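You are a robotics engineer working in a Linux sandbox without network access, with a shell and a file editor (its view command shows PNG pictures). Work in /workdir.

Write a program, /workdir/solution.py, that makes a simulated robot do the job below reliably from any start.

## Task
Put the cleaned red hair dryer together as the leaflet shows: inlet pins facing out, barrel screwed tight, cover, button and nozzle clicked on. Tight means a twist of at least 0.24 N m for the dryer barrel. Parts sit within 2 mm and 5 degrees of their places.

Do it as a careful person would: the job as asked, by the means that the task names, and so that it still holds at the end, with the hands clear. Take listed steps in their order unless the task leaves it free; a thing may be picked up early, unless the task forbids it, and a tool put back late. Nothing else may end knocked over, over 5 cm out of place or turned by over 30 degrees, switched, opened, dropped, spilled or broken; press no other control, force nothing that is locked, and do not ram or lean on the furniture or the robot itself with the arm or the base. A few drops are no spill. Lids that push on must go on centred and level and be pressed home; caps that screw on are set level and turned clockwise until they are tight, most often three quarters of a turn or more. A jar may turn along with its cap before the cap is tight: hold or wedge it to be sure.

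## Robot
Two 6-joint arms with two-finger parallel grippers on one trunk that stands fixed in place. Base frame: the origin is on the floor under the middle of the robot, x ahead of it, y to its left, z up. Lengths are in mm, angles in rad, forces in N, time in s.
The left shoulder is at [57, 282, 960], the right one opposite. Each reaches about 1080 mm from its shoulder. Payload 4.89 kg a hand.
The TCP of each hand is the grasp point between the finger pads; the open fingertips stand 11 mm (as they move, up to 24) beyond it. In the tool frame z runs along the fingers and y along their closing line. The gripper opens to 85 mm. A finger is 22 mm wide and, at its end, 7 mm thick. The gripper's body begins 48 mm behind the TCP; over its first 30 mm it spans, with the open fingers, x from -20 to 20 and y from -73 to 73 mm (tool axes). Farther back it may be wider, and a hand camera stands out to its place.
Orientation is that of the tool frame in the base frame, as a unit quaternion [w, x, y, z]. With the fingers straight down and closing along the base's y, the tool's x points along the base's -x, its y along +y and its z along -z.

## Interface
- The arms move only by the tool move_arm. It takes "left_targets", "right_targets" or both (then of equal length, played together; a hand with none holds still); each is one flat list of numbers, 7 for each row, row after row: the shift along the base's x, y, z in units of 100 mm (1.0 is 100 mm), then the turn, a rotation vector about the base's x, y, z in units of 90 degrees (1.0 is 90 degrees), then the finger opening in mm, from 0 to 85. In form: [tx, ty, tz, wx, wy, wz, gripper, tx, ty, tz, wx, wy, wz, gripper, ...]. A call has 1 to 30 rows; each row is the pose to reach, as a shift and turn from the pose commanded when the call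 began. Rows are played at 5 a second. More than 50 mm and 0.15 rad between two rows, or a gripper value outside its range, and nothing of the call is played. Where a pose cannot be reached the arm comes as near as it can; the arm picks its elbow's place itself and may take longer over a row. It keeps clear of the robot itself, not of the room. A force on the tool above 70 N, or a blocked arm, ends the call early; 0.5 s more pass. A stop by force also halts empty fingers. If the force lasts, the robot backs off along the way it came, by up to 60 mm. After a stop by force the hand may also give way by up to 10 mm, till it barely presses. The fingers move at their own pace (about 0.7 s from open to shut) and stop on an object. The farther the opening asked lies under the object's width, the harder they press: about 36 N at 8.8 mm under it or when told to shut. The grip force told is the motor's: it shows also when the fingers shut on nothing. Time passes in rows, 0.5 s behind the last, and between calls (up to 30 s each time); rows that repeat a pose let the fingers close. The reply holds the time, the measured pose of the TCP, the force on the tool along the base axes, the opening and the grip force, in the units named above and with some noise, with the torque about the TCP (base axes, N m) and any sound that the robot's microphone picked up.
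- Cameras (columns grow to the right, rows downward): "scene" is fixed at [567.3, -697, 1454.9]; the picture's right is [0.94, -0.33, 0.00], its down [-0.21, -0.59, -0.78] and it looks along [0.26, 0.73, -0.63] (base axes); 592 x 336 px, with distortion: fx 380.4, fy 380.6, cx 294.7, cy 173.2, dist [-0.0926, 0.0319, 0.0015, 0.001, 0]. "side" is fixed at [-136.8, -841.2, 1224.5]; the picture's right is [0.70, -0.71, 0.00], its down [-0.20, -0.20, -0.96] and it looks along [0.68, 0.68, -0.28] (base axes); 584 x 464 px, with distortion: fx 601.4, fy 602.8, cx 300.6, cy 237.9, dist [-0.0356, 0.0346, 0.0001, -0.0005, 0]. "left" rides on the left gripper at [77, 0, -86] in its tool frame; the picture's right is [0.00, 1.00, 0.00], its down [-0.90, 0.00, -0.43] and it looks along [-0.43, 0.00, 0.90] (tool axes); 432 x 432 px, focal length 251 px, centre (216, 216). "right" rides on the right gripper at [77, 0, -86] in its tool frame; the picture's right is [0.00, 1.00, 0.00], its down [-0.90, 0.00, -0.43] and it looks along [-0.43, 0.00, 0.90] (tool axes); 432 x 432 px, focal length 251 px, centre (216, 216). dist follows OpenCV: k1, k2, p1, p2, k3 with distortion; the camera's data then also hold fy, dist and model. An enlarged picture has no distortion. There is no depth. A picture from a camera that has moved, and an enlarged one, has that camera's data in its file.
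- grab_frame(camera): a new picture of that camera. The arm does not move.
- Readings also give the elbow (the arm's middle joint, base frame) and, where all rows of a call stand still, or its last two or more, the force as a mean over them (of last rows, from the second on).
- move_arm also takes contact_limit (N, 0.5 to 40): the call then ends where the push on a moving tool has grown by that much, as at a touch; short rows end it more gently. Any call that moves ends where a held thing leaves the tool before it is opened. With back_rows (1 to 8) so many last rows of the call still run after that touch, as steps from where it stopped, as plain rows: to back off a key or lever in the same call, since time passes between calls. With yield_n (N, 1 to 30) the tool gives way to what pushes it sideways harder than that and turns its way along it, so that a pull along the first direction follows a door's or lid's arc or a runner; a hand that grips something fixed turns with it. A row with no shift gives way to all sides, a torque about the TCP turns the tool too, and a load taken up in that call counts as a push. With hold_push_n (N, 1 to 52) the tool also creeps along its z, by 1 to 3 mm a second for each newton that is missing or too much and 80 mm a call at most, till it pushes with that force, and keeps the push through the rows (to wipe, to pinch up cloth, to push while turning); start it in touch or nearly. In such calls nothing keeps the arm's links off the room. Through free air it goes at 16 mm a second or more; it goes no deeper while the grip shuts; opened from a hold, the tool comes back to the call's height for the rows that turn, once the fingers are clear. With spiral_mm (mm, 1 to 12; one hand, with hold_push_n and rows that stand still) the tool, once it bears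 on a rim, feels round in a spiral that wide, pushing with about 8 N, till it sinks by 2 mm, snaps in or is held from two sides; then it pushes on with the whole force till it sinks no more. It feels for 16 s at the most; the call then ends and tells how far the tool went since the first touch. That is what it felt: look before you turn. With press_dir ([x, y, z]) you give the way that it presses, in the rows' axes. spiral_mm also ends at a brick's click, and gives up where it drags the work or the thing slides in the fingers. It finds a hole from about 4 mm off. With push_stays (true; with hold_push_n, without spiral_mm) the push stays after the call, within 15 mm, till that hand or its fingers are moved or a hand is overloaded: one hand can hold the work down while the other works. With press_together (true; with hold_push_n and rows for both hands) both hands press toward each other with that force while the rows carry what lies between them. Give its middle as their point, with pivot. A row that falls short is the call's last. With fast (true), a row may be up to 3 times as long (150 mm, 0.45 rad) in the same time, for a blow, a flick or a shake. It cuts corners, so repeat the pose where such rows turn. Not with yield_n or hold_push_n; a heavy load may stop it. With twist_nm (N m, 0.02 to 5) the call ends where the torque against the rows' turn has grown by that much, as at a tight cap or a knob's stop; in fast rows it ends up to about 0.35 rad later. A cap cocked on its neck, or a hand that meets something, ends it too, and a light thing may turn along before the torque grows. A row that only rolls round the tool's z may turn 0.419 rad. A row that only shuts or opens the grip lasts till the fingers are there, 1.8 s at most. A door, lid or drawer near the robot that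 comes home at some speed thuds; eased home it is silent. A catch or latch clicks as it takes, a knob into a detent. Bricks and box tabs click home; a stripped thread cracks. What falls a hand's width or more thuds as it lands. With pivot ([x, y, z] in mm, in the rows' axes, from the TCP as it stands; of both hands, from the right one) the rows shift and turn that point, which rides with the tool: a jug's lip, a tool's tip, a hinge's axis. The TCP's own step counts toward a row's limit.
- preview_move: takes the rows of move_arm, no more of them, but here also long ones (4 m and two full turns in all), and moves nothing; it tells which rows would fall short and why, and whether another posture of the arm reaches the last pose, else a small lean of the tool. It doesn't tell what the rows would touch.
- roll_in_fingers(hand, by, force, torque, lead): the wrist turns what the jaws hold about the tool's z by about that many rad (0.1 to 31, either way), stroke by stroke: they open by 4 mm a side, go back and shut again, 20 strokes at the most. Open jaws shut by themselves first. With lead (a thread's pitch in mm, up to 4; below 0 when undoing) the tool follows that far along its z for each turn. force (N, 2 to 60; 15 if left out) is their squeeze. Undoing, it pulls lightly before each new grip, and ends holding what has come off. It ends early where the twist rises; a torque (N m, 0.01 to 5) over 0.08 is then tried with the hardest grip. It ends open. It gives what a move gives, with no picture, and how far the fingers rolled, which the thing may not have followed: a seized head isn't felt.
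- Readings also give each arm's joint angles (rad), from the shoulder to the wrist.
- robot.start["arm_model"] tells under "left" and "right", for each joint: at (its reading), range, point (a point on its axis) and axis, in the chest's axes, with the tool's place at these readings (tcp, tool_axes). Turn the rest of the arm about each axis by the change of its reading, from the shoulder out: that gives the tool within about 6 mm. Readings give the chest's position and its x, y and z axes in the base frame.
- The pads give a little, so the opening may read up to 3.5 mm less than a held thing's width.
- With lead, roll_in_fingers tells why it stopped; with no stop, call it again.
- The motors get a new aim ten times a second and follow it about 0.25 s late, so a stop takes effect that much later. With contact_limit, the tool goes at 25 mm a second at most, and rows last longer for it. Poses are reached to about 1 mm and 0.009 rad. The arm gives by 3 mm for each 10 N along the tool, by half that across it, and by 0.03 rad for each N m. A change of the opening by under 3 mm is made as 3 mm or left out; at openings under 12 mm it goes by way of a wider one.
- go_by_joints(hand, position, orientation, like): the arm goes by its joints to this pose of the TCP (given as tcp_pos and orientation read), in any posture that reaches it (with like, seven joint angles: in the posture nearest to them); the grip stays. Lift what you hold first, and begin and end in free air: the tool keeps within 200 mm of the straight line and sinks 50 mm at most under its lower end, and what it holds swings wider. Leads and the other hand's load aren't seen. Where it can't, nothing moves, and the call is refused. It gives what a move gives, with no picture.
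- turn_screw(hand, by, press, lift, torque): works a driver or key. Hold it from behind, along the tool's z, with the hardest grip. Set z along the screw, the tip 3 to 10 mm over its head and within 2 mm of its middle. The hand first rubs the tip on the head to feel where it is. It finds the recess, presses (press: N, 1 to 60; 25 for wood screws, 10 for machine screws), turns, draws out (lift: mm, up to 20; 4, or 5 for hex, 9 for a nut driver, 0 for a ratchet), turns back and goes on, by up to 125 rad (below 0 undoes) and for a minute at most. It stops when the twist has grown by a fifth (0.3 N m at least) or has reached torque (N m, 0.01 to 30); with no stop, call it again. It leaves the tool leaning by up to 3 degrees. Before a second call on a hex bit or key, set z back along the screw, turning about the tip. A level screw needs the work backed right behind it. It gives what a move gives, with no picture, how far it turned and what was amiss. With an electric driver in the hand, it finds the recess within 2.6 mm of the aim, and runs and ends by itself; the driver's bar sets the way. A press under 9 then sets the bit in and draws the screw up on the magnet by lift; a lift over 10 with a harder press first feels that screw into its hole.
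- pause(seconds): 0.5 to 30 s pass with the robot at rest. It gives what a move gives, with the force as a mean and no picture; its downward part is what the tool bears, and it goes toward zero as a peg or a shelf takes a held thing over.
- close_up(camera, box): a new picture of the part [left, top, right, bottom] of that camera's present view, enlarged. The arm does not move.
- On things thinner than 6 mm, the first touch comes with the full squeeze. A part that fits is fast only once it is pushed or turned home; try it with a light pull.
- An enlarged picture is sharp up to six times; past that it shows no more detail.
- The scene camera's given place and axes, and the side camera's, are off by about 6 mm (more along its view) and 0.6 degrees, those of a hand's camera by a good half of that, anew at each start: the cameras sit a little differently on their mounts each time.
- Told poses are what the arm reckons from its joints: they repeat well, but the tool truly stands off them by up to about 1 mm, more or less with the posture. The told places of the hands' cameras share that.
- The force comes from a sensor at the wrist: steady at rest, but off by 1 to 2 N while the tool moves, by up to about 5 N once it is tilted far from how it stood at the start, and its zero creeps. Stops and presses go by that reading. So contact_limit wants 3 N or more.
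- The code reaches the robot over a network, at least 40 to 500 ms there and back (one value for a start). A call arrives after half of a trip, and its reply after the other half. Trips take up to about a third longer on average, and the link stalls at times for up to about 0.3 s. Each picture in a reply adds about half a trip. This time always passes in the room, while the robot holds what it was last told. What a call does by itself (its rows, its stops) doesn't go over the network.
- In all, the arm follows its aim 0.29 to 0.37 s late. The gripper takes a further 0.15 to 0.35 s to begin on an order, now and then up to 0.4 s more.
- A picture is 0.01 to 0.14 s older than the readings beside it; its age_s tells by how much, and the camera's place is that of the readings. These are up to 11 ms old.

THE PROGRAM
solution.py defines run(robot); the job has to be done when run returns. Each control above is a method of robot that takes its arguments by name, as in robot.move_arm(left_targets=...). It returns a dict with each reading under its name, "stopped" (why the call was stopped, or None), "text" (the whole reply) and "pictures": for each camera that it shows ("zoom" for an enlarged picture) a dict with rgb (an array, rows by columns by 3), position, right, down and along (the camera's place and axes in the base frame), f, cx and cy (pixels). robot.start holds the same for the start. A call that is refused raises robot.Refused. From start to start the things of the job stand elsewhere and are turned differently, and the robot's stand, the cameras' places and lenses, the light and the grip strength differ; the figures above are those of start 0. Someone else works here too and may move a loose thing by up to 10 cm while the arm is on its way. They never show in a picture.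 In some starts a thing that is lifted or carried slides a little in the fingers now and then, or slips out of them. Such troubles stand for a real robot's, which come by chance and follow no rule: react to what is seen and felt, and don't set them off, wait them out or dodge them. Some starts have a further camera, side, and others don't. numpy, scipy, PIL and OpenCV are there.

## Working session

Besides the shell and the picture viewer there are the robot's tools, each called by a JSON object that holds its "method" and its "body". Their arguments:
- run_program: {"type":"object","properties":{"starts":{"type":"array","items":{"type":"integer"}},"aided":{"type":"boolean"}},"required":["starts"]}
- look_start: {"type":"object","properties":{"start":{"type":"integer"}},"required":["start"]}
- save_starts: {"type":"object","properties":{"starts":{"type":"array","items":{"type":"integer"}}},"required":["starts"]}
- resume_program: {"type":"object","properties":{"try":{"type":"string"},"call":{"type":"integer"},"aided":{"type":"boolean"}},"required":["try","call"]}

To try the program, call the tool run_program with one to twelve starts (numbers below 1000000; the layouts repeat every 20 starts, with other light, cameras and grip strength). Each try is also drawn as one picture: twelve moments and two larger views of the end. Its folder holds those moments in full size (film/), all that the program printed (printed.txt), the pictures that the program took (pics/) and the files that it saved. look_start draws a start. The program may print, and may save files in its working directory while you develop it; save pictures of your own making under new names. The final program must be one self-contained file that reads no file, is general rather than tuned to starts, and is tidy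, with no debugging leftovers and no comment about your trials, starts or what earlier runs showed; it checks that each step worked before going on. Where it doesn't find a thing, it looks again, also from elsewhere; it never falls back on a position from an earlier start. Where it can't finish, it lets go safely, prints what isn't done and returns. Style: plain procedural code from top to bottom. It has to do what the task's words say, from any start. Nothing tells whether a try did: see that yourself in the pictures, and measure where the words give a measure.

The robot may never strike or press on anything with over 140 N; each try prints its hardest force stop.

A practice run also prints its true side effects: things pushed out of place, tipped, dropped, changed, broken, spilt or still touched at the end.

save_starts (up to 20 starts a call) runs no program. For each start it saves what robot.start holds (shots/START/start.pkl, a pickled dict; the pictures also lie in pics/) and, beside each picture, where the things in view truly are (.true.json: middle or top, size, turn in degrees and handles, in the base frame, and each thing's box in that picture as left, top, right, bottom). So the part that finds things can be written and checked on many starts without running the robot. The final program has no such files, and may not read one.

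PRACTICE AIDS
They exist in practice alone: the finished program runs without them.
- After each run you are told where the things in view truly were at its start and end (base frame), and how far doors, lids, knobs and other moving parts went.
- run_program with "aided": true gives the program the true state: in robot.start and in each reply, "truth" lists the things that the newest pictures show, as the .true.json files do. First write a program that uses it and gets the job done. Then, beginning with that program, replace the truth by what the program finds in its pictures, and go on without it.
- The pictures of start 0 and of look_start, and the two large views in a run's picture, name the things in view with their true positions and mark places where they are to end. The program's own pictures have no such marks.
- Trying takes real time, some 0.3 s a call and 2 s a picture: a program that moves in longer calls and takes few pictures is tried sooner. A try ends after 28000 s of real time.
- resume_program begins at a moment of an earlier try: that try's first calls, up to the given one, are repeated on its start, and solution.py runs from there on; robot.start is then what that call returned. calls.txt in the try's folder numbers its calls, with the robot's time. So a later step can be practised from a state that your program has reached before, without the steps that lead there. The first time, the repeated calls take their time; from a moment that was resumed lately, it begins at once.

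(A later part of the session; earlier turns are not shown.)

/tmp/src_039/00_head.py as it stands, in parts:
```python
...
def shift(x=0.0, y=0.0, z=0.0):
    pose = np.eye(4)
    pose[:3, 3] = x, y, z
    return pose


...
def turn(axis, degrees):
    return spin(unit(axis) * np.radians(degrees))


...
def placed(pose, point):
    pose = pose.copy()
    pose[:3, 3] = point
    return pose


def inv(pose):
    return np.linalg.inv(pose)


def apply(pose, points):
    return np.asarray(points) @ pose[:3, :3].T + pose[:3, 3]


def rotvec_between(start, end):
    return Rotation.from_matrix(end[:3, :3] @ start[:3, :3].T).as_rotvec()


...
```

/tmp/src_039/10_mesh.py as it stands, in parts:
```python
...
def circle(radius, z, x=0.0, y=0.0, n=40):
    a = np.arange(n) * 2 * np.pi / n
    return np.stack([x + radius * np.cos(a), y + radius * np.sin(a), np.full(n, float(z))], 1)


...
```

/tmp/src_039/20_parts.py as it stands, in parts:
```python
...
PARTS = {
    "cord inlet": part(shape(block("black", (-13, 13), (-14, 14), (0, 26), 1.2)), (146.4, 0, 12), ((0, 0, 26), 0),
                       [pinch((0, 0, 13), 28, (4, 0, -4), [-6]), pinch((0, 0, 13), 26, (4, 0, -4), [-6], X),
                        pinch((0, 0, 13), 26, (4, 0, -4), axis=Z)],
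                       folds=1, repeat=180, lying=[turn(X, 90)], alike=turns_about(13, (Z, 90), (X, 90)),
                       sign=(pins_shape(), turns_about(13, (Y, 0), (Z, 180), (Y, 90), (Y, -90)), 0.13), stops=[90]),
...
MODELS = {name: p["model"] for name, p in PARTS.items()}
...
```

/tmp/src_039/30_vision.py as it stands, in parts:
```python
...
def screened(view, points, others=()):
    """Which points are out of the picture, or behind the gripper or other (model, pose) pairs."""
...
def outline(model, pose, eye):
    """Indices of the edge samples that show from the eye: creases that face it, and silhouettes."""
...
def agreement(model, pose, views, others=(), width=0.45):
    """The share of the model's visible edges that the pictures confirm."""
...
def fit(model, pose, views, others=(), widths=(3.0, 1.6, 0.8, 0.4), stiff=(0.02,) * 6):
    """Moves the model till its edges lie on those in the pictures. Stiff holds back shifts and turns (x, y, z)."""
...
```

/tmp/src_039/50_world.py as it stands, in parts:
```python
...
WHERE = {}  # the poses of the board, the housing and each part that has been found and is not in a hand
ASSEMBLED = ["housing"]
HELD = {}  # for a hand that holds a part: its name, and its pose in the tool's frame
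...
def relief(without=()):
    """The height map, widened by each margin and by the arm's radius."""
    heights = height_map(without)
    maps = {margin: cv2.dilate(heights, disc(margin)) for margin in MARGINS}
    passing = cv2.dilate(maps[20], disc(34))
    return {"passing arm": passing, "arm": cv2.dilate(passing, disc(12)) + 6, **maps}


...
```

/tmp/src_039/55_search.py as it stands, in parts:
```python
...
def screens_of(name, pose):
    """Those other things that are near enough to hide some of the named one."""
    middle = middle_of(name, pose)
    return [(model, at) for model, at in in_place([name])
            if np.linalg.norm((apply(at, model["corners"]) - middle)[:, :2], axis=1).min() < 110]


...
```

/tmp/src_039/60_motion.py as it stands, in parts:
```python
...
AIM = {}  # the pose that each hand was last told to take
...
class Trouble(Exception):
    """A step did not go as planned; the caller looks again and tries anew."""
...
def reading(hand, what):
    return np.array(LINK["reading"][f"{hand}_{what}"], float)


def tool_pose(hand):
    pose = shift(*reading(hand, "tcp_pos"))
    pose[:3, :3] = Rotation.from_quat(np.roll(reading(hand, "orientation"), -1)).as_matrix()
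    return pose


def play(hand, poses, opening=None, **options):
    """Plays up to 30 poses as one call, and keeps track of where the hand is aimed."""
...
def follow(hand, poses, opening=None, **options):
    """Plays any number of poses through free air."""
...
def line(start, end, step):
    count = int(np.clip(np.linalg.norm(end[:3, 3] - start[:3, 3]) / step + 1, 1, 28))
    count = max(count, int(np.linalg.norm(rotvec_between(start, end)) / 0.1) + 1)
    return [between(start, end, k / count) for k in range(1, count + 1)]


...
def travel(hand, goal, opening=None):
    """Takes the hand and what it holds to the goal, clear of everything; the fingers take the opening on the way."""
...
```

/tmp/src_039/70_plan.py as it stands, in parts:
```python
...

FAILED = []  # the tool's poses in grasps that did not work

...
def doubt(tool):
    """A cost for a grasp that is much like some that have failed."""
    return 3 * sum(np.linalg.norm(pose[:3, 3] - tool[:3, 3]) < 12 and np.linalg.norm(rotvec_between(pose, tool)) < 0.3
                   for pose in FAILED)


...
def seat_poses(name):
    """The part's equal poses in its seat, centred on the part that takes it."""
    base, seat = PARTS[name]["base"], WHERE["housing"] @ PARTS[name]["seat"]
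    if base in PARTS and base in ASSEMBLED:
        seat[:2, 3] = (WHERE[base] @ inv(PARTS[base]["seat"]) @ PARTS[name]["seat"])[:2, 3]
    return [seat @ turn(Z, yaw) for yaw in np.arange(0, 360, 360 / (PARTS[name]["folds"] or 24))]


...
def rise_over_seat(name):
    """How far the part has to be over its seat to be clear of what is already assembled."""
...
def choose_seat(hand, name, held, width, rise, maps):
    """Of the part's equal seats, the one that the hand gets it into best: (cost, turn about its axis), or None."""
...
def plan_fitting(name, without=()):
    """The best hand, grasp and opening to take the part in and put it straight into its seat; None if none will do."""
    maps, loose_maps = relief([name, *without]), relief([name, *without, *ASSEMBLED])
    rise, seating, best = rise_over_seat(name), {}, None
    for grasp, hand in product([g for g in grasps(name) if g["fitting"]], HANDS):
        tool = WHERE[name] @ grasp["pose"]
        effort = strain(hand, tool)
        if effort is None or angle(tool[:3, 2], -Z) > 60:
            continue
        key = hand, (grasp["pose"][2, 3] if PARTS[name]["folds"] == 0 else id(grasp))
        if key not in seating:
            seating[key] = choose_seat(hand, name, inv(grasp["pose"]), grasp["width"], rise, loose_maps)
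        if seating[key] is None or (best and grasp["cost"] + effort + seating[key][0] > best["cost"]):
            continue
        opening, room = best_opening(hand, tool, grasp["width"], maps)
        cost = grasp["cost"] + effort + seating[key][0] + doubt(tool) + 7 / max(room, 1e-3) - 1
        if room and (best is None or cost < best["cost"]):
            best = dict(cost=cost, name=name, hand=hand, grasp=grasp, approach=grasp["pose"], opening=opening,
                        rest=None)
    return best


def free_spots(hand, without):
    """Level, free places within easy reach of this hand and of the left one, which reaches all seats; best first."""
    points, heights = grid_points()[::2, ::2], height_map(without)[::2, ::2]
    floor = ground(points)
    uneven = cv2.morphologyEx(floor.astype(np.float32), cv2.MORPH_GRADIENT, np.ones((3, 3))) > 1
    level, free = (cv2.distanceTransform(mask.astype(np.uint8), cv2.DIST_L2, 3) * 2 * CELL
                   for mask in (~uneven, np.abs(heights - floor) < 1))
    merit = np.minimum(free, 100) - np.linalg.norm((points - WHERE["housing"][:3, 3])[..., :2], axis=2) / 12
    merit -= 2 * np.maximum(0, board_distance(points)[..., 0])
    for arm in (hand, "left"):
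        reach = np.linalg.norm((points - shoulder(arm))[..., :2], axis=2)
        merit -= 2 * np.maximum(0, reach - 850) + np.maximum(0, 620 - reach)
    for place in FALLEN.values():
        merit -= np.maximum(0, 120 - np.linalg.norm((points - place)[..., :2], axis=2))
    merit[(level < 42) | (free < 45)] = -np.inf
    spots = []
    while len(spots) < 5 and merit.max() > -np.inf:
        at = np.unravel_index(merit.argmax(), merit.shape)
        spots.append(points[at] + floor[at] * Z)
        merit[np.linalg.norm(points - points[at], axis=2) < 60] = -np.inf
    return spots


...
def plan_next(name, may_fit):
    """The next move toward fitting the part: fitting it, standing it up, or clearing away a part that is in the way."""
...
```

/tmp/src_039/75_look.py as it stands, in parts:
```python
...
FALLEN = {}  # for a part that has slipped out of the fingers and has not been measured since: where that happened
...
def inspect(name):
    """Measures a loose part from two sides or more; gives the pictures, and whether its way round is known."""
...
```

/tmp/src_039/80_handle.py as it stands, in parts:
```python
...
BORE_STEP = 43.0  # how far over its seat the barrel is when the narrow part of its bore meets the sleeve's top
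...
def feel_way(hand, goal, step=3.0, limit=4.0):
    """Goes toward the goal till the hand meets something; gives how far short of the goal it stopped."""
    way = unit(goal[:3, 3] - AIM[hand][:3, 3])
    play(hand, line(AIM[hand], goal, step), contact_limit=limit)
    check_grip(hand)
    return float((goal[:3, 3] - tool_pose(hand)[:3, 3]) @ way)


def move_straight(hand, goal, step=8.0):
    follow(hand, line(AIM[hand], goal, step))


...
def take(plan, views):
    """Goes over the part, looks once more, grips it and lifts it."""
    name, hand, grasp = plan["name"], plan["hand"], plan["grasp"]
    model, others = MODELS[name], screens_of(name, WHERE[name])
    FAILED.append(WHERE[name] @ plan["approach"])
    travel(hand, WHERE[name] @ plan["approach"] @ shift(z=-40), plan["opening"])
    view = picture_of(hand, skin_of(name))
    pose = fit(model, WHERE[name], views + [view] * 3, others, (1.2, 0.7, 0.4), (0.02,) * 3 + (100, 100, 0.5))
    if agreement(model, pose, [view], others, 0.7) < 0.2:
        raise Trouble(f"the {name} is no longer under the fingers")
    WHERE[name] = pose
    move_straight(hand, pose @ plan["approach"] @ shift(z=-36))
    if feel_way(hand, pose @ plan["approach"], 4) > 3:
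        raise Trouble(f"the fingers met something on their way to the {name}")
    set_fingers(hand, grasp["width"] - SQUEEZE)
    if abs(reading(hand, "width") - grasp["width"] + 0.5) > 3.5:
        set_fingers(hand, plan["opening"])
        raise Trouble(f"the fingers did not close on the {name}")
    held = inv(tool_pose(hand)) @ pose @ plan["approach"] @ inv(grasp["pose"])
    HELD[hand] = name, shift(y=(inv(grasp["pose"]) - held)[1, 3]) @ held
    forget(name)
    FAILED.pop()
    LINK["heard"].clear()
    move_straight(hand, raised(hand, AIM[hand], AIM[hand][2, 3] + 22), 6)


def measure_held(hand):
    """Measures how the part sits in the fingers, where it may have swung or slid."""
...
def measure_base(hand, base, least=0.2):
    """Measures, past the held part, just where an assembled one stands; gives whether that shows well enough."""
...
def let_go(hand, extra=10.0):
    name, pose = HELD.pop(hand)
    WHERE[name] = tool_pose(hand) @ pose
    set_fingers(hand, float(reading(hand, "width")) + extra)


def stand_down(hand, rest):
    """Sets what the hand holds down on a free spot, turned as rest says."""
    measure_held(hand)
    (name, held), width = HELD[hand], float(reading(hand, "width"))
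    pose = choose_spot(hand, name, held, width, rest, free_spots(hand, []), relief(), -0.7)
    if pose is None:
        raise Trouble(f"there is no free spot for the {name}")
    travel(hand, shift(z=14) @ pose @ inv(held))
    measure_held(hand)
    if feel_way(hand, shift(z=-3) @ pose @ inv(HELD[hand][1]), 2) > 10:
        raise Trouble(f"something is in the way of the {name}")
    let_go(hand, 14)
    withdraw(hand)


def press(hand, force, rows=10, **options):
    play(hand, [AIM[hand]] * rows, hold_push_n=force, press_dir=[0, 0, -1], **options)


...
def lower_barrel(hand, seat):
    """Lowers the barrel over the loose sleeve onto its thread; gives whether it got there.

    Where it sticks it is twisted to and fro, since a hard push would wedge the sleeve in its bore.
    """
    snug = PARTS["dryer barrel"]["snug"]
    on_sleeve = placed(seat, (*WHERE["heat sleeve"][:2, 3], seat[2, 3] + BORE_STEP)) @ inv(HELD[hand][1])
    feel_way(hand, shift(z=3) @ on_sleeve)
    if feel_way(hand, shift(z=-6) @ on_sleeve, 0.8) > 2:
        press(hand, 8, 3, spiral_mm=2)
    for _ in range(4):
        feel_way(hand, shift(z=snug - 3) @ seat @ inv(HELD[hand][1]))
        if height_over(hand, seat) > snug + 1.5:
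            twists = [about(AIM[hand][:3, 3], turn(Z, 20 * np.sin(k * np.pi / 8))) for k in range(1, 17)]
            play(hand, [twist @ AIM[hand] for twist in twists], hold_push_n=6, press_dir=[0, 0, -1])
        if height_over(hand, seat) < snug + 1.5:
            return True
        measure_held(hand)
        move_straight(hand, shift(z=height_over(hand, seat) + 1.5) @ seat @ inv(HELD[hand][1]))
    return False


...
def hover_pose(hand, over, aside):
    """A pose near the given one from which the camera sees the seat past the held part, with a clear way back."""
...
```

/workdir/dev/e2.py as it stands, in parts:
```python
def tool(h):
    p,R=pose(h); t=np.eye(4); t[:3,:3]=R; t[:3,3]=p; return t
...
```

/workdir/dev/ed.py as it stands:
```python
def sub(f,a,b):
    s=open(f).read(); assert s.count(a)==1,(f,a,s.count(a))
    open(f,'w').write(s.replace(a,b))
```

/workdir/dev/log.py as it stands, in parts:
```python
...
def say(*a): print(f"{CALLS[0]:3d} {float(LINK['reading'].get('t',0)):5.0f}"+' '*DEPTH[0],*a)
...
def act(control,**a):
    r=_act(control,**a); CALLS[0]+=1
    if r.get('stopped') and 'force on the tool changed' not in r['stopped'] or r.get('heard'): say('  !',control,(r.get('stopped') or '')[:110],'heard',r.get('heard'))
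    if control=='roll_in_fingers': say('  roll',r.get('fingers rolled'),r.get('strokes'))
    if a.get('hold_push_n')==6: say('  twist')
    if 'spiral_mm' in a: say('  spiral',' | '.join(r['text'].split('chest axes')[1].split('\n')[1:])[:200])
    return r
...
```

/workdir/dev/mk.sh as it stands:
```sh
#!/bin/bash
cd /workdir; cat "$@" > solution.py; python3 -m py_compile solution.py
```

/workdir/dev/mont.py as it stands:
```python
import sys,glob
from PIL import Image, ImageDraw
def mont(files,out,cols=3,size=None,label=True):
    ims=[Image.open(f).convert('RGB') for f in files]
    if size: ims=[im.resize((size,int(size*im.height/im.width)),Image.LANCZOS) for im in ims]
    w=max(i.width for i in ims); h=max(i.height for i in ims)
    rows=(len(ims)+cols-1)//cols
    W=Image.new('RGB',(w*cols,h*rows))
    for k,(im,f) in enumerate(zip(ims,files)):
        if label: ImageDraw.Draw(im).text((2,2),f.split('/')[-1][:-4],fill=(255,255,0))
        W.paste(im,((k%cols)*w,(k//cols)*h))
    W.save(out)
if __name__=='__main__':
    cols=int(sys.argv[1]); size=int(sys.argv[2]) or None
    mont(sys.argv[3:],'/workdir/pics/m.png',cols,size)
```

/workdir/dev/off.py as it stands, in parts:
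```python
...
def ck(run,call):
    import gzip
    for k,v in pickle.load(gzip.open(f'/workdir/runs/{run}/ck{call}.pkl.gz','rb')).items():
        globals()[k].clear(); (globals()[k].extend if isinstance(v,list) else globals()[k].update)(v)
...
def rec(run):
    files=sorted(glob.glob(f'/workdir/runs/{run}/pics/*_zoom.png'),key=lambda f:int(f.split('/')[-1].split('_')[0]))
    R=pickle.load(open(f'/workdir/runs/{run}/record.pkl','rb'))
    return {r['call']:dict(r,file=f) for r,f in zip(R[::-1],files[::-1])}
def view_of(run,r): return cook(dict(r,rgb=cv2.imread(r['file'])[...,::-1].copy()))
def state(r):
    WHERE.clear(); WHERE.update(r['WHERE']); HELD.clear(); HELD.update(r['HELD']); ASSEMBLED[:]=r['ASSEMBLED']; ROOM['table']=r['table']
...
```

```bash
cd /workdir && python3 - <<'E'
exec(open('dev/ed.py').read())
sub('src/80_handle.py','''    pose = fit(model, WHERE[name], views + [view] * 3, others, (1.2, 0.7, 0.4), (0.02,) * 3 + (100, 100, 0.5))
    if agreement(model, pose, [view], others, 0.7) < 0.2:
''','''    pose = fit(model, WHERE[name], views + [view] * 3, others, (1.2, 0.7, 0.4), (0.02,) * 3 + (100, 100, 0.5))
    edges = apply(pose, model["points"][outline(model, pose, view["eye"][:3, 3])])
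    if screened(view, edges, others).mean() < 0.6 and agreement(model, pose, [view], others, 0.7) < 0.2:
''')
sub('src/70_plan.py','''    """A cost for a grasp that is much like some that have failed."""
    return 3 * sum(np.linalg.norm(pose[:3, 3] - tool[:3, 3]) < 12 and np.linalg.norm(rotvec_between(pose, tool)) < 0.3
                   for pose in FAILED)''','''    """A cost for a grasp that is much like one that has failed; infinite if two have."""
    count = sum(np.linalg.norm(pose[:3, 3] - tool[:3, 3]) < 12 and np.linalg.norm(rotvec_between(pose, tool)) < 0.3
                for pose in FAILED)
    return 3 * count if count < 2 else np.inf''')
sub('src/70_plan.py','''        if room and (best is None or cost < best["cost"]):
            best = dict(''','''        if room and cost < (best["cost"] if best else np.inf):
            best = dict(''')
sub('src/70_plan.py','''        if room and (best is None or cost < best["cost"]):
            key =''','''        if room and cost < (best["cost"] if best else np.inf):
            key =''')
E
cat > dev/barrel_exp.py <<'E'

# ---- practice: probe the bore step at many offsets
def EXPERIMENT():
    name='dryer barrel'
    views,_=inspect(name); plan=plan_next(name,True); take(plan,views); hand=plan['hand']
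    rise=rise_over_seat(name); choice=choose_seat(hand,name,HELD[hand][1],54,rise,relief(ASSEMBLED))
    goal=lambda h: shift(z=h)@seat_poses(name)[choice[1]]@inv(HELD[hand][1])
    def at_step(): return apply(tool_pose(hand)@HELD[hand][1],(0,0,40))
    def ft(): return np.r_[reading(hand,'ft_force'),1000*reading(hand,'wrist_torque')]
    offsets=[(0,0),(1,0),(-1,0),(0,1),(0,-1),(2,0),(-2,0),(0,2),(0,-2),(1,1),(-1,-1),(1,-1),(-1,1),(3,0),(-3,0),(0,3),(0,-3),(0,0),(1.5,0),(-1.5,0),(0,1.5),(0,-1.5)]
    for k,o in enumerate(offsets):
        say('TRY',k,o)
        travel(hand,hover_pose(hand,goal(rise+20),40)); measure_held(hand)
        if not measure_base(hand,'heat sleeve',0.45): say('SLEEVE GONE'); break
        over=goal(max(rise+12,AIM[hand][2,3]-goal(0)[2,3]))
        follow(hand,line(AIM[hand],over,15)+line(over,goal(rise+4),6))
        seat=seat_poses(name)[choice[1]]
        on=placed(seat,(*WHERE['heat sleeve'][:2,3]+o,seat[2,3]+BORE_STEP))@inv(HELD[hand][1])
        feel_way(hand,shift(z=3)@on); f0=ft()
        act('pause',seconds=0.5); f1=ft(); say('base',f0,f1)
        short=feel_way(hand,shift(z=-6)@on,0.8); f2=ft()
        say('RES',o,'true off',(at_step()-WHERE['heat sleeve'][:3,3])[:2],'short',round(short,1),'stop',f2-f0)
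        if short>2:
            play(hand,[shift(z=-0.8)@AIM[hand]]*3); say('RES pushed',ft()-f1,'at',(at_step()-WHERE['heat sleeve'][:3,3]))
        move_straight(hand,shift(z=goal(rise+15)[2,3]-AIM[hand][2,3])@AIM[hand])
E
echo "RESUME=('/workdir/runs/039_start336/ck398.pkl.gz',398)" > /tmp/res.py; dev/mk.sh src/*.py dev/log.py dev/barrel_exp.py /tmp/res.py
```

```text
(no output)
```

{"method": "resume_program", "body": {"try": "runs/039_start336", "call": 398}}

```text
start 336: the program ran to its end; ended at 1279 s after 193 calls; force stops 0; side effects: none; picture: runs/040_start336/film.png
truly, at the start (base frame, mm): lint filter middle [741.0, 289.0, 759.0], turned -105.0 degrees; hair guard middle [807.0, 492.0, 753.0], turned -3.0 degrees; fan wheel middle [878.0, 415.0, 762.0], turned -84.0 degrees; dryer motor middle [905.0, 330.0, 770.0], turned -90.0 degrees; heater coil middle [949.0, 174.0, 785.0], turned 9.0 degrees; heat sleeve middle [878.0, 164.0, 787.0], turned -113.0 degrees; front grille middle [905.0, -12.0, 762.0], turned -90.0 degrees; heat switch middle [983.0, -147.0, 758.0], turned -78.0 degrees; fan switch middle [826.0, -83.0, 770.0], turned 73.0 degrees; cord inlet middle [819.0, -175.0, 765.0], turned 148.0 degrees; dryer barrel middle [913.0, 80.0, 803.0], turned -90.0 degrees; dryer nozzle middle [833.0, -264.0, 773.0], turned 23.0 degrees; handle cover middle [690.0, -87.0, 749.0], turned -70.0 degrees; cool button middle [882.0, -157.0, 758.0], turned -12.0 degrees; dryer housing middle [790.0, 111.0, 781.0], turned -90.0 degrees; yellow t-shirt middle [853.0, -435.0, 775.0], its own corners (two of the hem, then the upper outer ends) [[773.0, -429.0, 742.0], [852.0, -410.0, 741.0], [870.0, -534.0, 741.0],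 [793.0, -362.0, 743.0]], the middle of its top edge [946.0, -487.0, 742.0], 18% lying open
truly, at the end (base frame, mm): lint filter middle [790.0, 175.0, 763.0], turned -115.0 degrees; hair guard middle [789.0, 175.0, 776.0], turned -92.0 degrees; fan wheel middle [789.0, 175.0, 792.0], turned -104.0 degrees; dryer motor middle [789.0, 175.0, 822.0], turned -91.0 degrees; heater coil middle [789.0, 175.0, 845.0], turned 0.0 degrees; heat sleeve middle [1027.0, 228.0, 781.0], turned -170.0 degrees; front grille middle [905.0, -12.0, 762.0], turned -90.0 degrees; heat switch middle [790.0, 95.0, 782.0], turned -90.0 degrees; fan switch middle [790.0, 63.0, 782.0], turned 90.0 degrees; cord inlet middle [790.0, 28.0, 777.0], turned -90.0 degrees; dryer barrel middle [896.0, 265.0, 803.0], turned -70.0 degrees; dryer nozzle middle [833.0, -264.0, 773.0], turned 23.0 degrees; handle cover middle [790.0, 73.0, 792.0], turned -89.0 degrees; cool button middle [789.0, 118.0, 800.0], turned -11.0 degrees
```

```bash
cd /workdir; grep -E "TRY|RES|held|measure_base|GONE|base \[|!" runs/040_start336/log.txt | cut -c1-175 | head -130
```

```text
409   917 TRY 0 (0, 0)
411   921 held [ 0.7  0.1 84.1] z[-0. -0. -1.] y-179.5 moved [ 0.1  0.1 -0.6] 0.1 sure 0.6 w 54.5
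412   921 measure_base sees heat sleeve [789.  176.5 811.5] z[-0. -0.  1.] y0.5 True 0.68
415   931 base [ -0.3   0.1   0.5   0.  -40.   10. ] [ -0.5   0.1   0.5  10.  -60.   20. ]
416   933 RES (0, 0) true off [ 0.09 -0.64] short 5.0 stop [ -0.2  -0.1   0.8  10.  -20.  -10. ]
417   935 RES pushed [  0.2  -0.3   3.  -50.   20.  -20. ] at [ 0.18 -0.73 69.96]
418   937 TRY 1 (1, 0)
420   939 held [ 0.5  0.  83.9] z[-0.  0. -1.] y-179.5 moved [-0.1 -0.  -0.1] 0.2 sure 0.6 w 54.5
421   939 measure_base sees heat sleeve [789.3 175.3 811.5] z[0. 0. 1.] y0.5 True 0.67
424   948 base [ -0.4  -0.3   1.   60.  -50.   20. ] [ -0.5  -0.5   0.7  90.  -60.   20. ]
425   951 RES (1, 0) true off [ 0.9  -0.16] short 4.8 stop [  0.2   0.1   0.7   0.   40.  -10. ]
426   953 RES pushed [  0.4   1.    2.6 -50.  110.  -10. ] at [ 1.06 -0.21 69.99]
427   955 TRY 2 (-1, 0)
429   957 held [ 1.5  0.1 84. ] z[-0.02 -0.   -1.  ] y-179.2 moved [1.  0.1 0.1] 0.9 sure 0.6 w 54.5
430   957 measure_base sees heat sleeve [789.4 175.3 811.5] z[-0. -0.  1.] y0.8 True 0.69
433   966 base [ 0.2 -0.1  0.2 30.  30.  10. ] [ 0.2  0.   0.4 20.  30.   0. ]
434   969 RES (-1, 0) true off [-0.36 -0.11] short 0.6 stop [ -0.5   0.3   0.5 -30.  -70.    0. ]
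435   972 TRY 3 (0, 1)
437   974 held [ 1.5  0.1 84. ] z[-0.02 -0.   -1.  ] y-179.0 moved [ 0. -0.  0.] 0.0 sure 0.6 w 54.5
438   974 measure_base sees heat sleeve [789.4 175.3 811.6] z[-0. -0.  1.] y1.1 True 0.68
441   983 base [  0.2  -0.7   0.3 110.   40.   10. ] [ 0.1 -0.4  0.4 80.  20.   0. ]
442   986 RES (0, 1) true off [-0.5   0.84] short 0.1 stop [ -0.6   0.4   0.3 -70.  -90.    0. ]
443   989 TRY 4 (0, -1)
445   990 held [ 1.5  0.1 84. ] z[-0.02 -0.   -1.  ] y-179.1 moved [-0. -0. -0.] 0.0 sure 0.59 w 54.5
446   990 measure_base sees heat sleeve [789.4 175.4 811.6] z[0. 0. 1.] y1.4 True 0.68
449  1000 base [ 0.2 -0.1  0.5 30.  40.  10. ] [ 0.   0.   0.4 20.   0.  10. ]
450  1003 RES (0, -1) true off [-0.07 -1.19] short 5.2 stop [ 0.   0.1  1.3 10.   0.   0. ]
451  1004 RES pushed [ 0.   0.2  3.3 30.  20.   0. ] at [-0.07 -1.1  70.11]
452  1006 TRY 5 (2, 0)
454  1008 held [ 1.7  0.1 84. ] z[-0.02 -0.   -1.  ] y-178.6 moved [ 0.1  0.  -0. ] 0.1 sure 0.6 w 54.5
455  1008 measure_base sees heat sleeve [789.2 175.  811.6] z[-0. -0.  1.] y1.7 True 0.68
458  1018 base [ -0.5   0.1   0.6  10.  -70.   10. ] [ -0.5   0.1   0.5  10.  -80.   10. ]
459  1020 RES (2, 0) true off [2.04 0.15] short 5.0 stop [  0.8  -0.4   1.2  70.  130.  -10. ]
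460  1022 RES pushed [  0.9  -0.3   3.1  80.  200.    0. ] at [ 2.04  0.15 69.91]
461  1024 TRY 6 (-2, 0)
463  1026 held [ 2.3  0.2 83.9] z[-0.03 -0.   -1.  ] y-178.4 moved [ 0.6  0.  -0.1] 0.5 sure 0.59 w 54.5
464  1026 measure_base sees heat sleeve [790.1 175.2 811.6] z[-0.  0.  1.] y1.7 True 0.67
467  1035 base [ 0.  -0.1  0.5 30.  20.   0. ] [ -0.3   0.1   0.2  10.  -20.   10. ]
468  1038 RES (-2, 0) true off [-1.38 -0.19] short 5.3 stop [  0.    0.1   1.  -10.  -20.    0. ]
469  1039 RES pushed [  0.3  -0.2   3.4  30.  -10.  -10. ] at [-1.29 -0.19 70.09]
470  1042 TRY 7 (0, 2)
472  1043 held [ 2.2  0.2 84. ] z[-0.03 -0.   -1.  ] y-178.0 moved [-0.1  0.   0. ] 0.1 sure 0.61 w 54.5
473  1043 measure_base sees heat sleeve [789.3 174.9 811.6] z[-0. -0.  1.] y1.6 True 0.67
476  1052 base [ -0.3   0.2   0.3 -10.  -30.   10. ] [  0.    0.2  -0.1 -10.   10.   10. ]
477  1055 RES (0, 2) true off [-0.3   2.01] short 5.2 stop [ -0.1  -0.3   1.2  30.  -40.   10. ]
478  1056 RES pushed [ -0.3  -0.4   3.7 -10.  -40.  -10. ] at [-0.3   1.92 69.92]
479  1059 TRY 8 (0, -2)
481  1060 held [ 2.2  0.2 84. ] z[-0.03 -0.   -1.  ] y-177.4 moved [0. 0. 0.] 0.0 sure 0.59 w 54.5
482  1060 measure_base sees heat sleeve [789.2 175.9 811.6] z[ 0. -0.  1.] y1.3 True 0.68
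485  1069 base [ -0.2  -0.1  -0.1  30.  -20.   10. ] [ -0.3   0.3  -0.3 -20.  -50.   10. ]
486  1072 RES (0, -2) true off [ 0.5  -1.63] short 5.1 stop [ 0.  -0.1  1.3 30.  10.  10. ]
487  1074 RES pushed [  0.   -0.4   3.6 110.   70.   10. ] at [ 0.5  -1.63 69.94]
488  1076 TRY 9 (1, 1)
490  1077 held [ 2.3  0.2 83.9] z[-0.03 -0.   -1.  ] y-176.6 moved [ 0.1  0.  -0. ] 0.1 sure 0.6 w 54.5
491  1077 measure_base sees heat sleeve [789.2 174.9 811.6] z[-0. -0.  1.] y0.5 True 0.66
494  1086 base [ -0.2   0.3   0.2 -20.  -10.   10. ] [  0.3   0.2   0.1 -10.   50.   10. ]
495  1089 RES (1, 1) true off [0.82 1.05] short 4.5 stop [ -0.4  -0.4  -0.3  60.  -80.  -10. ]
496  1091 RES pushed [ -0.5   0.2  -0.4 -30.  -80.  -10. ] at [ 1.28  0.87 69.38]
497  1093 TRY 10 (-1, -1)
499  1095 held [ 2.7  0.2 84. ] z[-0.03 -0.   -1.  ] y-176.6 moved [0.4 0.  0. ] 0.3 sure 0.6 w 54.5
500  1095 measure_base sees heat sleeve [789.7 175.1 811.7] z[-0. -0.  1.] y0.2 True 0.68
503  1104 base [ -0.6   0.    0.2  20.  -80.   10. ] [ -0.3  -0.1   0.2  30.  -40.   10. ]
504  1107 RES (-1, -1) true off [-0.69 -0.81] short 5.2 stop [  0.3   0.2   1.  -10.   30.  -10. ]
505  1108 RES pushed [ -0.1   0.4   3.   20.  -30.  -10. ] at [-0.59 -0.72 70.04]
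506  1110 TRY 11 (1, -1)
508  1112 held [ 2.7  0.2 84. ] z[-0.03 -0.   -1.  ] y-176.4 moved [-0.   0.   0.1] 0.0 sure 0.6 w 54.0
509  1112 measure_base sees heat sleeve [789.2 174.8 811.7] z[-0. -0.  1.] y-0.2 True 0.64
512  1122 base [ -0.3   0.3   0.  -30.  -50.   20. ] [ -0.5   0.2  -0.2 -10.  -70.   20. ]
513  1124 RES (1, -1) true off [ 1.17 -0.92] short 5.1 stop [ -0.3  -0.3   0.7  50.  -20.  -10. ]
514  1126 RES pushed [ -0.3  -0.2   3.4  90.   20.  -10. ] at [ 1.07 -0.83 69.74]
515  1128 TRY 12 (-1, 1)
517  1130 held [ 2.7  0.2 84. ] z[-0.03 -0.   -1.  ] y-176.6 moved [ 0.1  0.  -0. ] 0.1 sure 0.61 w 54.0
518  1130 measure_base sees heat sleeve [789.7 174.5 811.7] z[-0. -0.  1.] y-0.3 True 0.66
521  1139 base [ -0.6   0.3  -0.3 -30.  -80.   10. ] [ -0.4   0.3  -0.2 -20.  -50.    0. ]
522  1141 RES (-1, 1) true off [-0.88  0.39] short 5.3 stop [ 0.4  0.2  1.2  0.  20.   0. ]
523  1143 RES pushed [  0.2  -0.4   3.3 -60.   20.    0. ] at [-0.98  0.81 69.91]
524  1145 TRY 13 (3, 0)
526  1147 held [ 2.7  0.2 84. ] z[-0.03 -0.   -1.  ] y-176.4 moved [-0. -0. -0.] 0.0 sure 0.6 w 54.0
527  1147 measure_base sees heat sleeve [789.1 174.7 811.8] z[-0. -0.  1.] y-0.9 True 0.66
530  1156 base [ -0.3   0.1  -0.2   0.  -30.   10. ] [  0.1   0.2   0.  -20.   30.   10. ]
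531  1159 RES (3, 0) true off [2.64 0.14] short 5.3 stop [ 0.1  0.1  0.9  0.   0.  10. ]
532  1160 RES pushed [ -2.4   0.    3.3  60.  -30.   10. ] at [ 3.05 -0.16 69.8 ]
533  1162 TRY 14 (-3, 0)
535  1164 held [ 2.9  0.2 84. ] z[-0.04 -0.   -1.  ] y-176.6 moved [0.2 0.  0. ] 0.2 sure 0.61 w 54.0
536  1164 measure_base sees heat sleeve [791.1 174.7 811.8] z[0. 0. 1.] y-1.3 True 0.69
539  1173 base [ -0.2   0.4  -0.3 -40.  -20.   20. ] [ -0.4   0.1  -0.3   0.  -50.   10. ]
540  1176 RES (-3, 0) true off [-2.44 -0.09] short 5.0 stop [ -0.3   0.1   1.4  10.  -50.  -10. ]
541  1177 RES pushed [  0.    0.4   3.1 -30.  -60.  -10. ] at [-2.44 -0.09 69.66]
542  1180 TRY 15 (0, 3)
544  1181 held [ 2.9  0.2 84. ] z[-0.04 -0.   -1.  ] y-176.7 moved [-0. -0. -0.] 0.1 sure 0.6 w 54.0
545  1181 measure_base sees heat sleeve [789.2 174.4 811.8] z[-0. -0.  1.] y-1.5 True 0.7
548  1191 base [ -0.2   0.2  -0.1 -10.  -30.   10. ] [ -0.6   0.5   0.  -50.  -80.   10. ]
549  1193 RES (0, 3) true off [0.03 3.3 ] short 5.3 stop [ -0.3   0.    1.  -30.  -40.    0. ]
550  1195 RES pushed [  0.1  -0.4   3.3 -30.   40.    0. ] at [ 0.03  3.21 70.  ]
551  1197 TRY 16 (0, -3)
553  1199 held [ 2.9  0.2 84. ] z[-0.04 -0.   -1.  ] y-176.9 moved [ 0. -0. -0.] 0.0 sure 0.6 w 54.0
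554  1199 measure_base sees heat sleeve [789.3 176.2 811.8] z[-0.  0.  1.] y-1.4 True 0.68
557  1208 base [  -0.6    0.8   -0.2 -110.   -70.    10. ] [ -0.6   0.7   0.1 -90.  -80.   10. ]
558  1210 RES (0, -3) true off [-0.05 -3.28] short 5.4 stop [ -0.4  -0.3   1.1  80.  -70.  -10. ]
559  1212 RES pushed [ -0.3  -0.2   2.7 120.  -10.    0. ] at [-0.15 -3.19 70.03]
560  1214 TRY 17 (0, 0)
562  1216 held [ 2.9  0.2 84. ] z[-0.04 -0.   -1.  ] y-176.7 moved [0. 0. 0.] 0.0 sure 0.6 w 54.0
563  1216 measure_base sees heat sleeve [789.2 174.1 811.8] z[-0. -0.  1.] y-2.2 True 0.67
566  1226 base [ -0.5   0.4  -0.1 -50.  -60.   10. ] [ -0.6   0.5  -0.2 -50.  -80.   10. ]
567  1229 RES (0, 0) true off [0.57 0.27] short -0.2 stop [ -0.1   0.5   0.4 -60.  -20.    0. ]
568  1231 TRY 18 (1.5, 0)
570  1233 held [ 2.9  0.2 84. ] z[-0.04 -0.   -1.  ] y-176.6 moved [ 0.  0. -0.] 0.0 sure 0.59 w 54.0
571  1233 measure_base sees heat sleeve [789.  172.7 811.8] z[-0. -0.  1.] y-3.0 True 0.66
574  1243 base [  -0.8    0.3   -0.1  -30.  -110.    10. ] [  -0.9    0.5   -0.2  -50.  -130.    10. ]
575  1245 RES (1.5, 0) true off [1.53 0.  ] short 5.7 stop [ 0.3  0.   0.9 40.  50.   0. ]
576  1246 RES pushed [  0.5  -0.3   3.1 110.  130.    0. ] at [ 1.43  0.19 70.4 ]
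577  1249 TRY 19 (-1.5, 0)
579  1250 held [ 3.5  0.3 84. ] z[-0.05 -0.   -1.  ] y-176.7 moved [0.6 0.  0. ] 0.5 sure 0.6 w 54.0
580  1250 measure_base sees heat sleeve [789.  172.7 811.8] z[-0. -0.  1.] y-3.0 False 0.23
580  1250 SLEEVE GONE
582  1255   held [ 3.7  0.3 84.1] z[-0.05 -0.   -1.  ] y-176.6 moved [ 0.1 -0.   0. ] 0.1 sure 0.6 w 54.0
585  1262   held [ 3.6  0.2 83.9] z[-0.05 -0.   -1.  ] y-176.6 moved [-0.  -0.  -0.2] 0.1 sure 0.58 w 54.0
```

```bash
cd /workdir && ls runs/040_start336/o5[5-9]* && python3 dev/mont.py 3 500 runs/040_start336/o554_pre.jpg runs/040_start336/o563_pre.jpg runs/040_start336/o571_pre.jpg runs/040_start336/o579_held* runs/040_start336/o580_pre.jpg runs/040_start336/o585_held*
```

```text
runs/040_start336/o553_held_dryer_barrel.jpg
runs/040_start336/o554_pre.jpg
runs/040_start336/o562_held_dryer_barrel.jpg
runs/040_start336/o563_pre.jpg
runs/040_start336/o570_held_dryer_barrel.jpg
runs/040_start336/o571_pre.jpg
runs/040_start336/o579_held_dryer_barrel.jpg
runs/040_start336/o580_pre.jpg
runs/040_start336/o582_held_dryer_barrel.jpg
runs/040_start336/o585_held_dryer_barrel.jpg
```

View /workdir/pics/m.png

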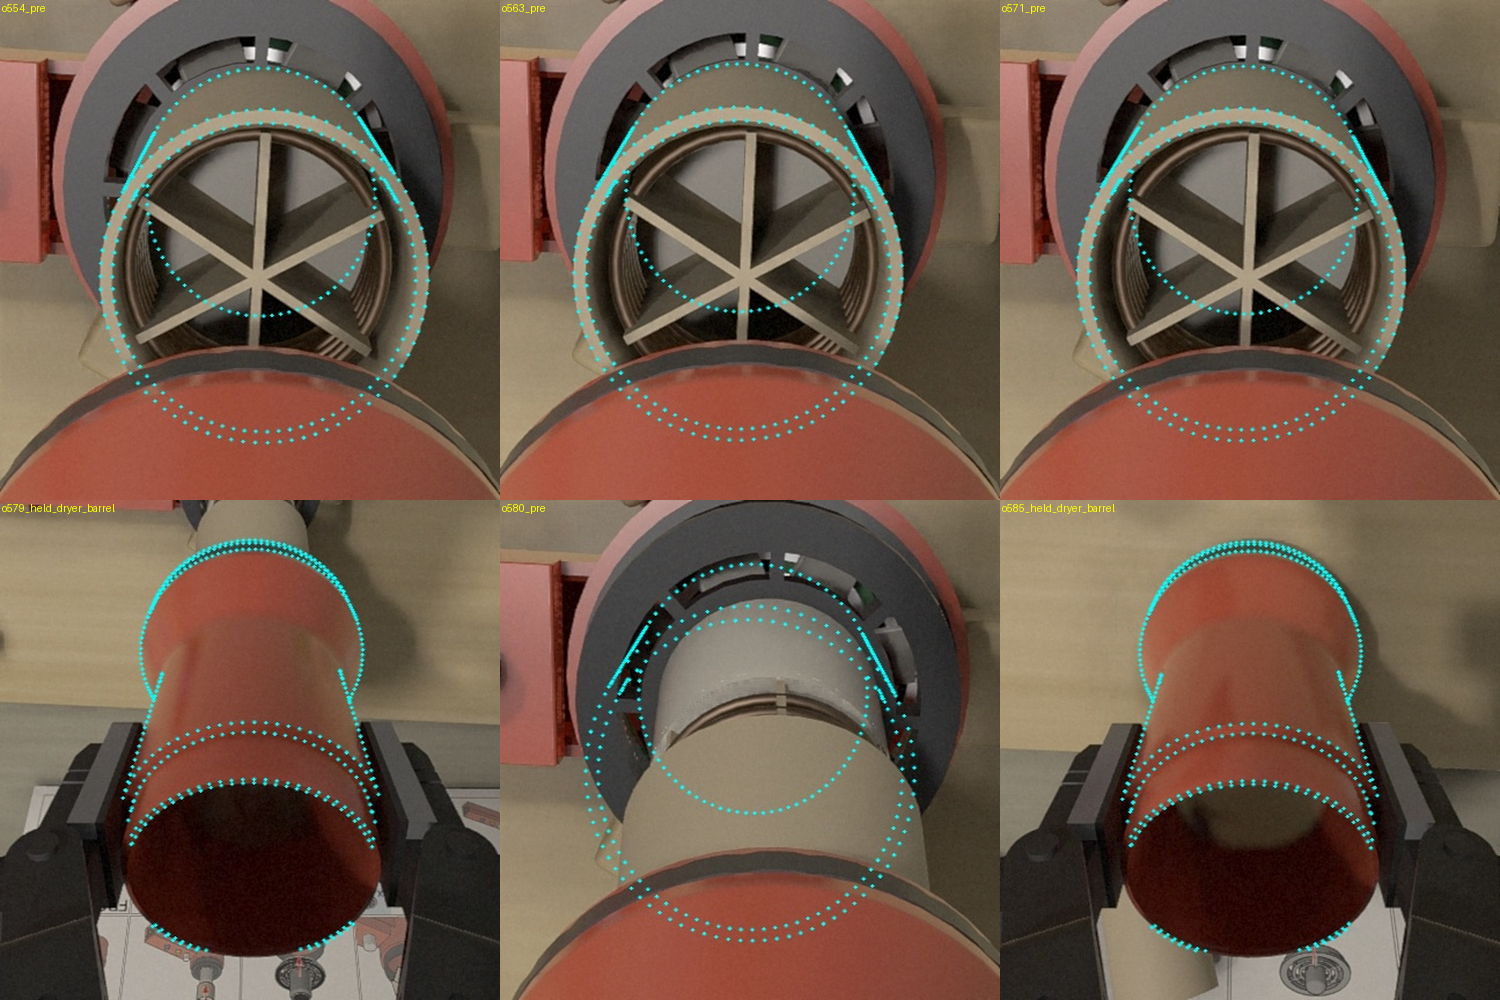

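```bash
cd /workdir && python3 - <<'E'
exec(open('dev/ed.py').read())
sub('src/80_handle.py','''    Where it sticks it is twisted to and fro, since a hard push would wedge the sleeve in its bore.
    """
    snug = PARTS["dryer barrel"]["snug"]
    on_sleeve = placed(seat, (*WHERE["heat sleeve"][:2, 3], seat[2, 3] + BORE_STEP)) @ inv(HELD[hand][1])
    feel_way(hand, shift(z=3) @ on_sleeve)
    if feel_way(hand, shift(z=-6) @ on_sleeve, 0.8) > 2:
        press(hand, 8, 3, spiral_mm=2)
''','''    It feels lightly for the way in, and is twisted to and fro where it sticks, since a hard push would wedge the
    sleeve in its bore.
    """
    snug = PARTS["dryer barrel"]["snug"]
    on_sleeve = placed(seat, (*WHERE["heat sleeve"][:2, 3], seat[2, 3] + BORE_STEP))
    for k, step in enumerate([np.zeros(3), np.zeros(3), *circle(0.7, 0, n=5)[[0, 2, 4, 1, 3]]]):
        tool = shift(*step) @ on_sleeve @ turn(Z, 7 * (k % 3)) @ inv(HELD[hand][1])
        feel_way(hand, shift(z=2) @ tool)
        if feel_way(hand, shift(z=-6) @ tool, 0.8) < 2:
            break
        measure_held(hand)
    else:
        press(hand, 8, 3, spiral_mm=2)
''')
E
grep -n -E "dryer barrel|== " runs/039_start339/log.txt | cut -c1-150 | sed -n 1,40p; ls runs/039_start339/film
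```

```text
7: 52    54 search dryer barrel [658.8   6.4 776.3] z[-0.12  0.98 -0.13] y-60.8 0.51 
21: 52    54 == cord inlet
38: 81   144 == fan switch
47:100   186 == fan switch
56:119   231 == fan switch
68:144   278 == heat switch
79:172   351 == heat switch
89:196   404 == handle cover
101:221   458 == cool button
114:246   505 == lint filter
126:274   563 == hair guard
136:298   617 == fan wheel
152:349   682 search dryer barrel [623.  100.2 779.4] z[-0.35  0.93 -0.12] y-80.6 0.55 
155:349   682 == fan wheel
164:368   755 == fan wheel
174:392   795 == dryer motor
184:415   836 == heater coil
194:437   874 == heat sleeve
204:459   916 == dryer barrel
205:464   926  pose dryer barrel [623.7 100.2 778.1] z[-0.35  0.93 -0.14] y-62.2 0.58
206:464   926  take dryer barrel left w 54 open 68 tool [596.5 171.3 772.7] z[ 0.28 -0.69 -0.67] y109.9 rest 0 cost 3.5
213:480   971 == dryer barrel
214:485   981  pose dryer barrel [882.9 229.6 751.5] z[-0. -0.  1.] y-101.0 0.51
215:485   981  take dryer barrel left w 54 open 68 tool [882.9 229.6 836. ] z[ 0.  0. -1.] y179.0 rest None cost 0.1
229:511  1079 == front grille
238:529  1122 == front grille
244:544  1154  measure_base sees dryer barrel [790.3 124.6 799.4] z[-0. -0.  1.] y-103.9 True 0.66
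248:552  1166 == dryer nozzle
254:568  1205  measure_base sees dryer barrel [790.8 125.1 799.4] z[0. 0. 1.] y-104.0 True 0.66
00_0s.png
01_41s.png
02_96s.png
03_142s.png
04_210s.png
05_305s.png
06_377s.png
07_526s.png
08_753s.png
09_985s.png
10_1102s.png
11_1231s.png
```

```bash
cd /workdir && python3 - <<'E'
exec(open('dev/ed.py').read())
sub('src/70_plan.py','''FAILED = []  # the tool's poses in grasps that did not work''','''FAILED = []  # the tool's poses where taking a part or setting it down did not work''')
sub('src/70_plan.py','''    for place in FALLEN.values():
''','''    for place in [*FALLEN.values(), *(tool[:3, 3] for tool in FAILED)]:
''')
sub('src/80_handle.py','''    travel(hand, shift(z=14) @ pose @ inv(held))
    measure_held(hand)
    if feel_way(hand, shift(z=-3) @ pose @ inv(HELD[hand][1]), 2) > 10:
        raise Trouble(f"something is in the way of the {name}")
    let_go(hand, 14)
''','''    FAILED.append(shift(z=14) @ pose @ inv(held))
    travel(hand, FAILED[-1])
    measure_held(hand)
    if feel_way(hand, shift(z=-3) @ pose @ inv(HELD[hand][1]), 2) > 10:
        raise Trouble(f"something is in the way of the {name}")
    FAILED.pop()
    let_go(hand, 14)
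''')
E
grep -n "FAILED" src/*.py; grep -h -A3 "left the tool" runs/039_start335/log.txt | cut -c1-140 | head -20; cat > /tmp/t41.py <<'E'
exec(open('/workdir/dev/off.py').read())
run='039_start338'
R=rec(run)
r=R[113]; state(r); view=view_of(run,r); name='heat switch'; model=MODELS[name]; pose=WHERE[name]; others=screens_of(name,pose)
edges = apply(pose, model["points"][outline(model, pose, view["eye"][:3, 3])])
print(screened(view,edges,others).mean())
ck(run,188); print(len(FAILED)); t=time.time()
p=plan_next(name,True); print(p and (p['name'],p['hand'],p['cost']),time.time()-t)
E
python3 /tmp/t41.py
```

```text
src/70_plan.py:5:FAILED = []  # the tool's poses where taking a part or setting it down did not work
src/70_plan.py:47:                for pose in FAILED)
src/70_plan.py:143:    for place in [*FALLEN.values(), *(tool[:3, 3] for tool in FAILED)]:
src/80_handle.py:40:    FAILED.append(WHERE[name] @ plan["approach"])
src/80_handle.py:58:    FAILED.pop()
src/80_handle.py:113:    FAILED.append(shift(z=14) @ pose @ inv(held))
src/80_handle.py:114:    travel(hand, FAILED[-1])
src/80_handle.py:118:    FAILED.pop()
src/80_handle.py:133:    FAILED.append(end)
158   297    ! move_arm stopped in row 6 (left hand): the held thing left the tool; the commanded pose is now the measured one heard None
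the left arm was stopped: stopped in row 6 (left hand): the held thing left the tool; the commanded pose is now the measured one
158   297 empty left True 19.9
160   301 survey 3
191   320 search heat switch [699.6 139.  753.7] z[0.17 0.99 0.01] y170.2 0.58 
--
496   913    ! move_arm stopped in row 9 (left hand): the held thing left the tool; the commanded pose is now the measured one heard thud
the left arm was stopped: stopped in row 9 (left hand): the held thing left the tool; the commanded pose is now the measured one
496   913 empty left True 32.5
496   913 survey 2
527   932 search heat sleeve [877.8 204.8 773.7] z[ 1.   -0.08  0.01] y-79.6 0.57 
0.8865979381443299
2
('dryer nozzle', 'right', np.float64(0.7823537810091643)) 8.433025121688843
```

```bash
cd /workdir && dev/mk.sh src/*.py dev/log.py && rm -rf /tmp/src_041 && cp -r src /tmp/src_041
```

```text
(no output)
```

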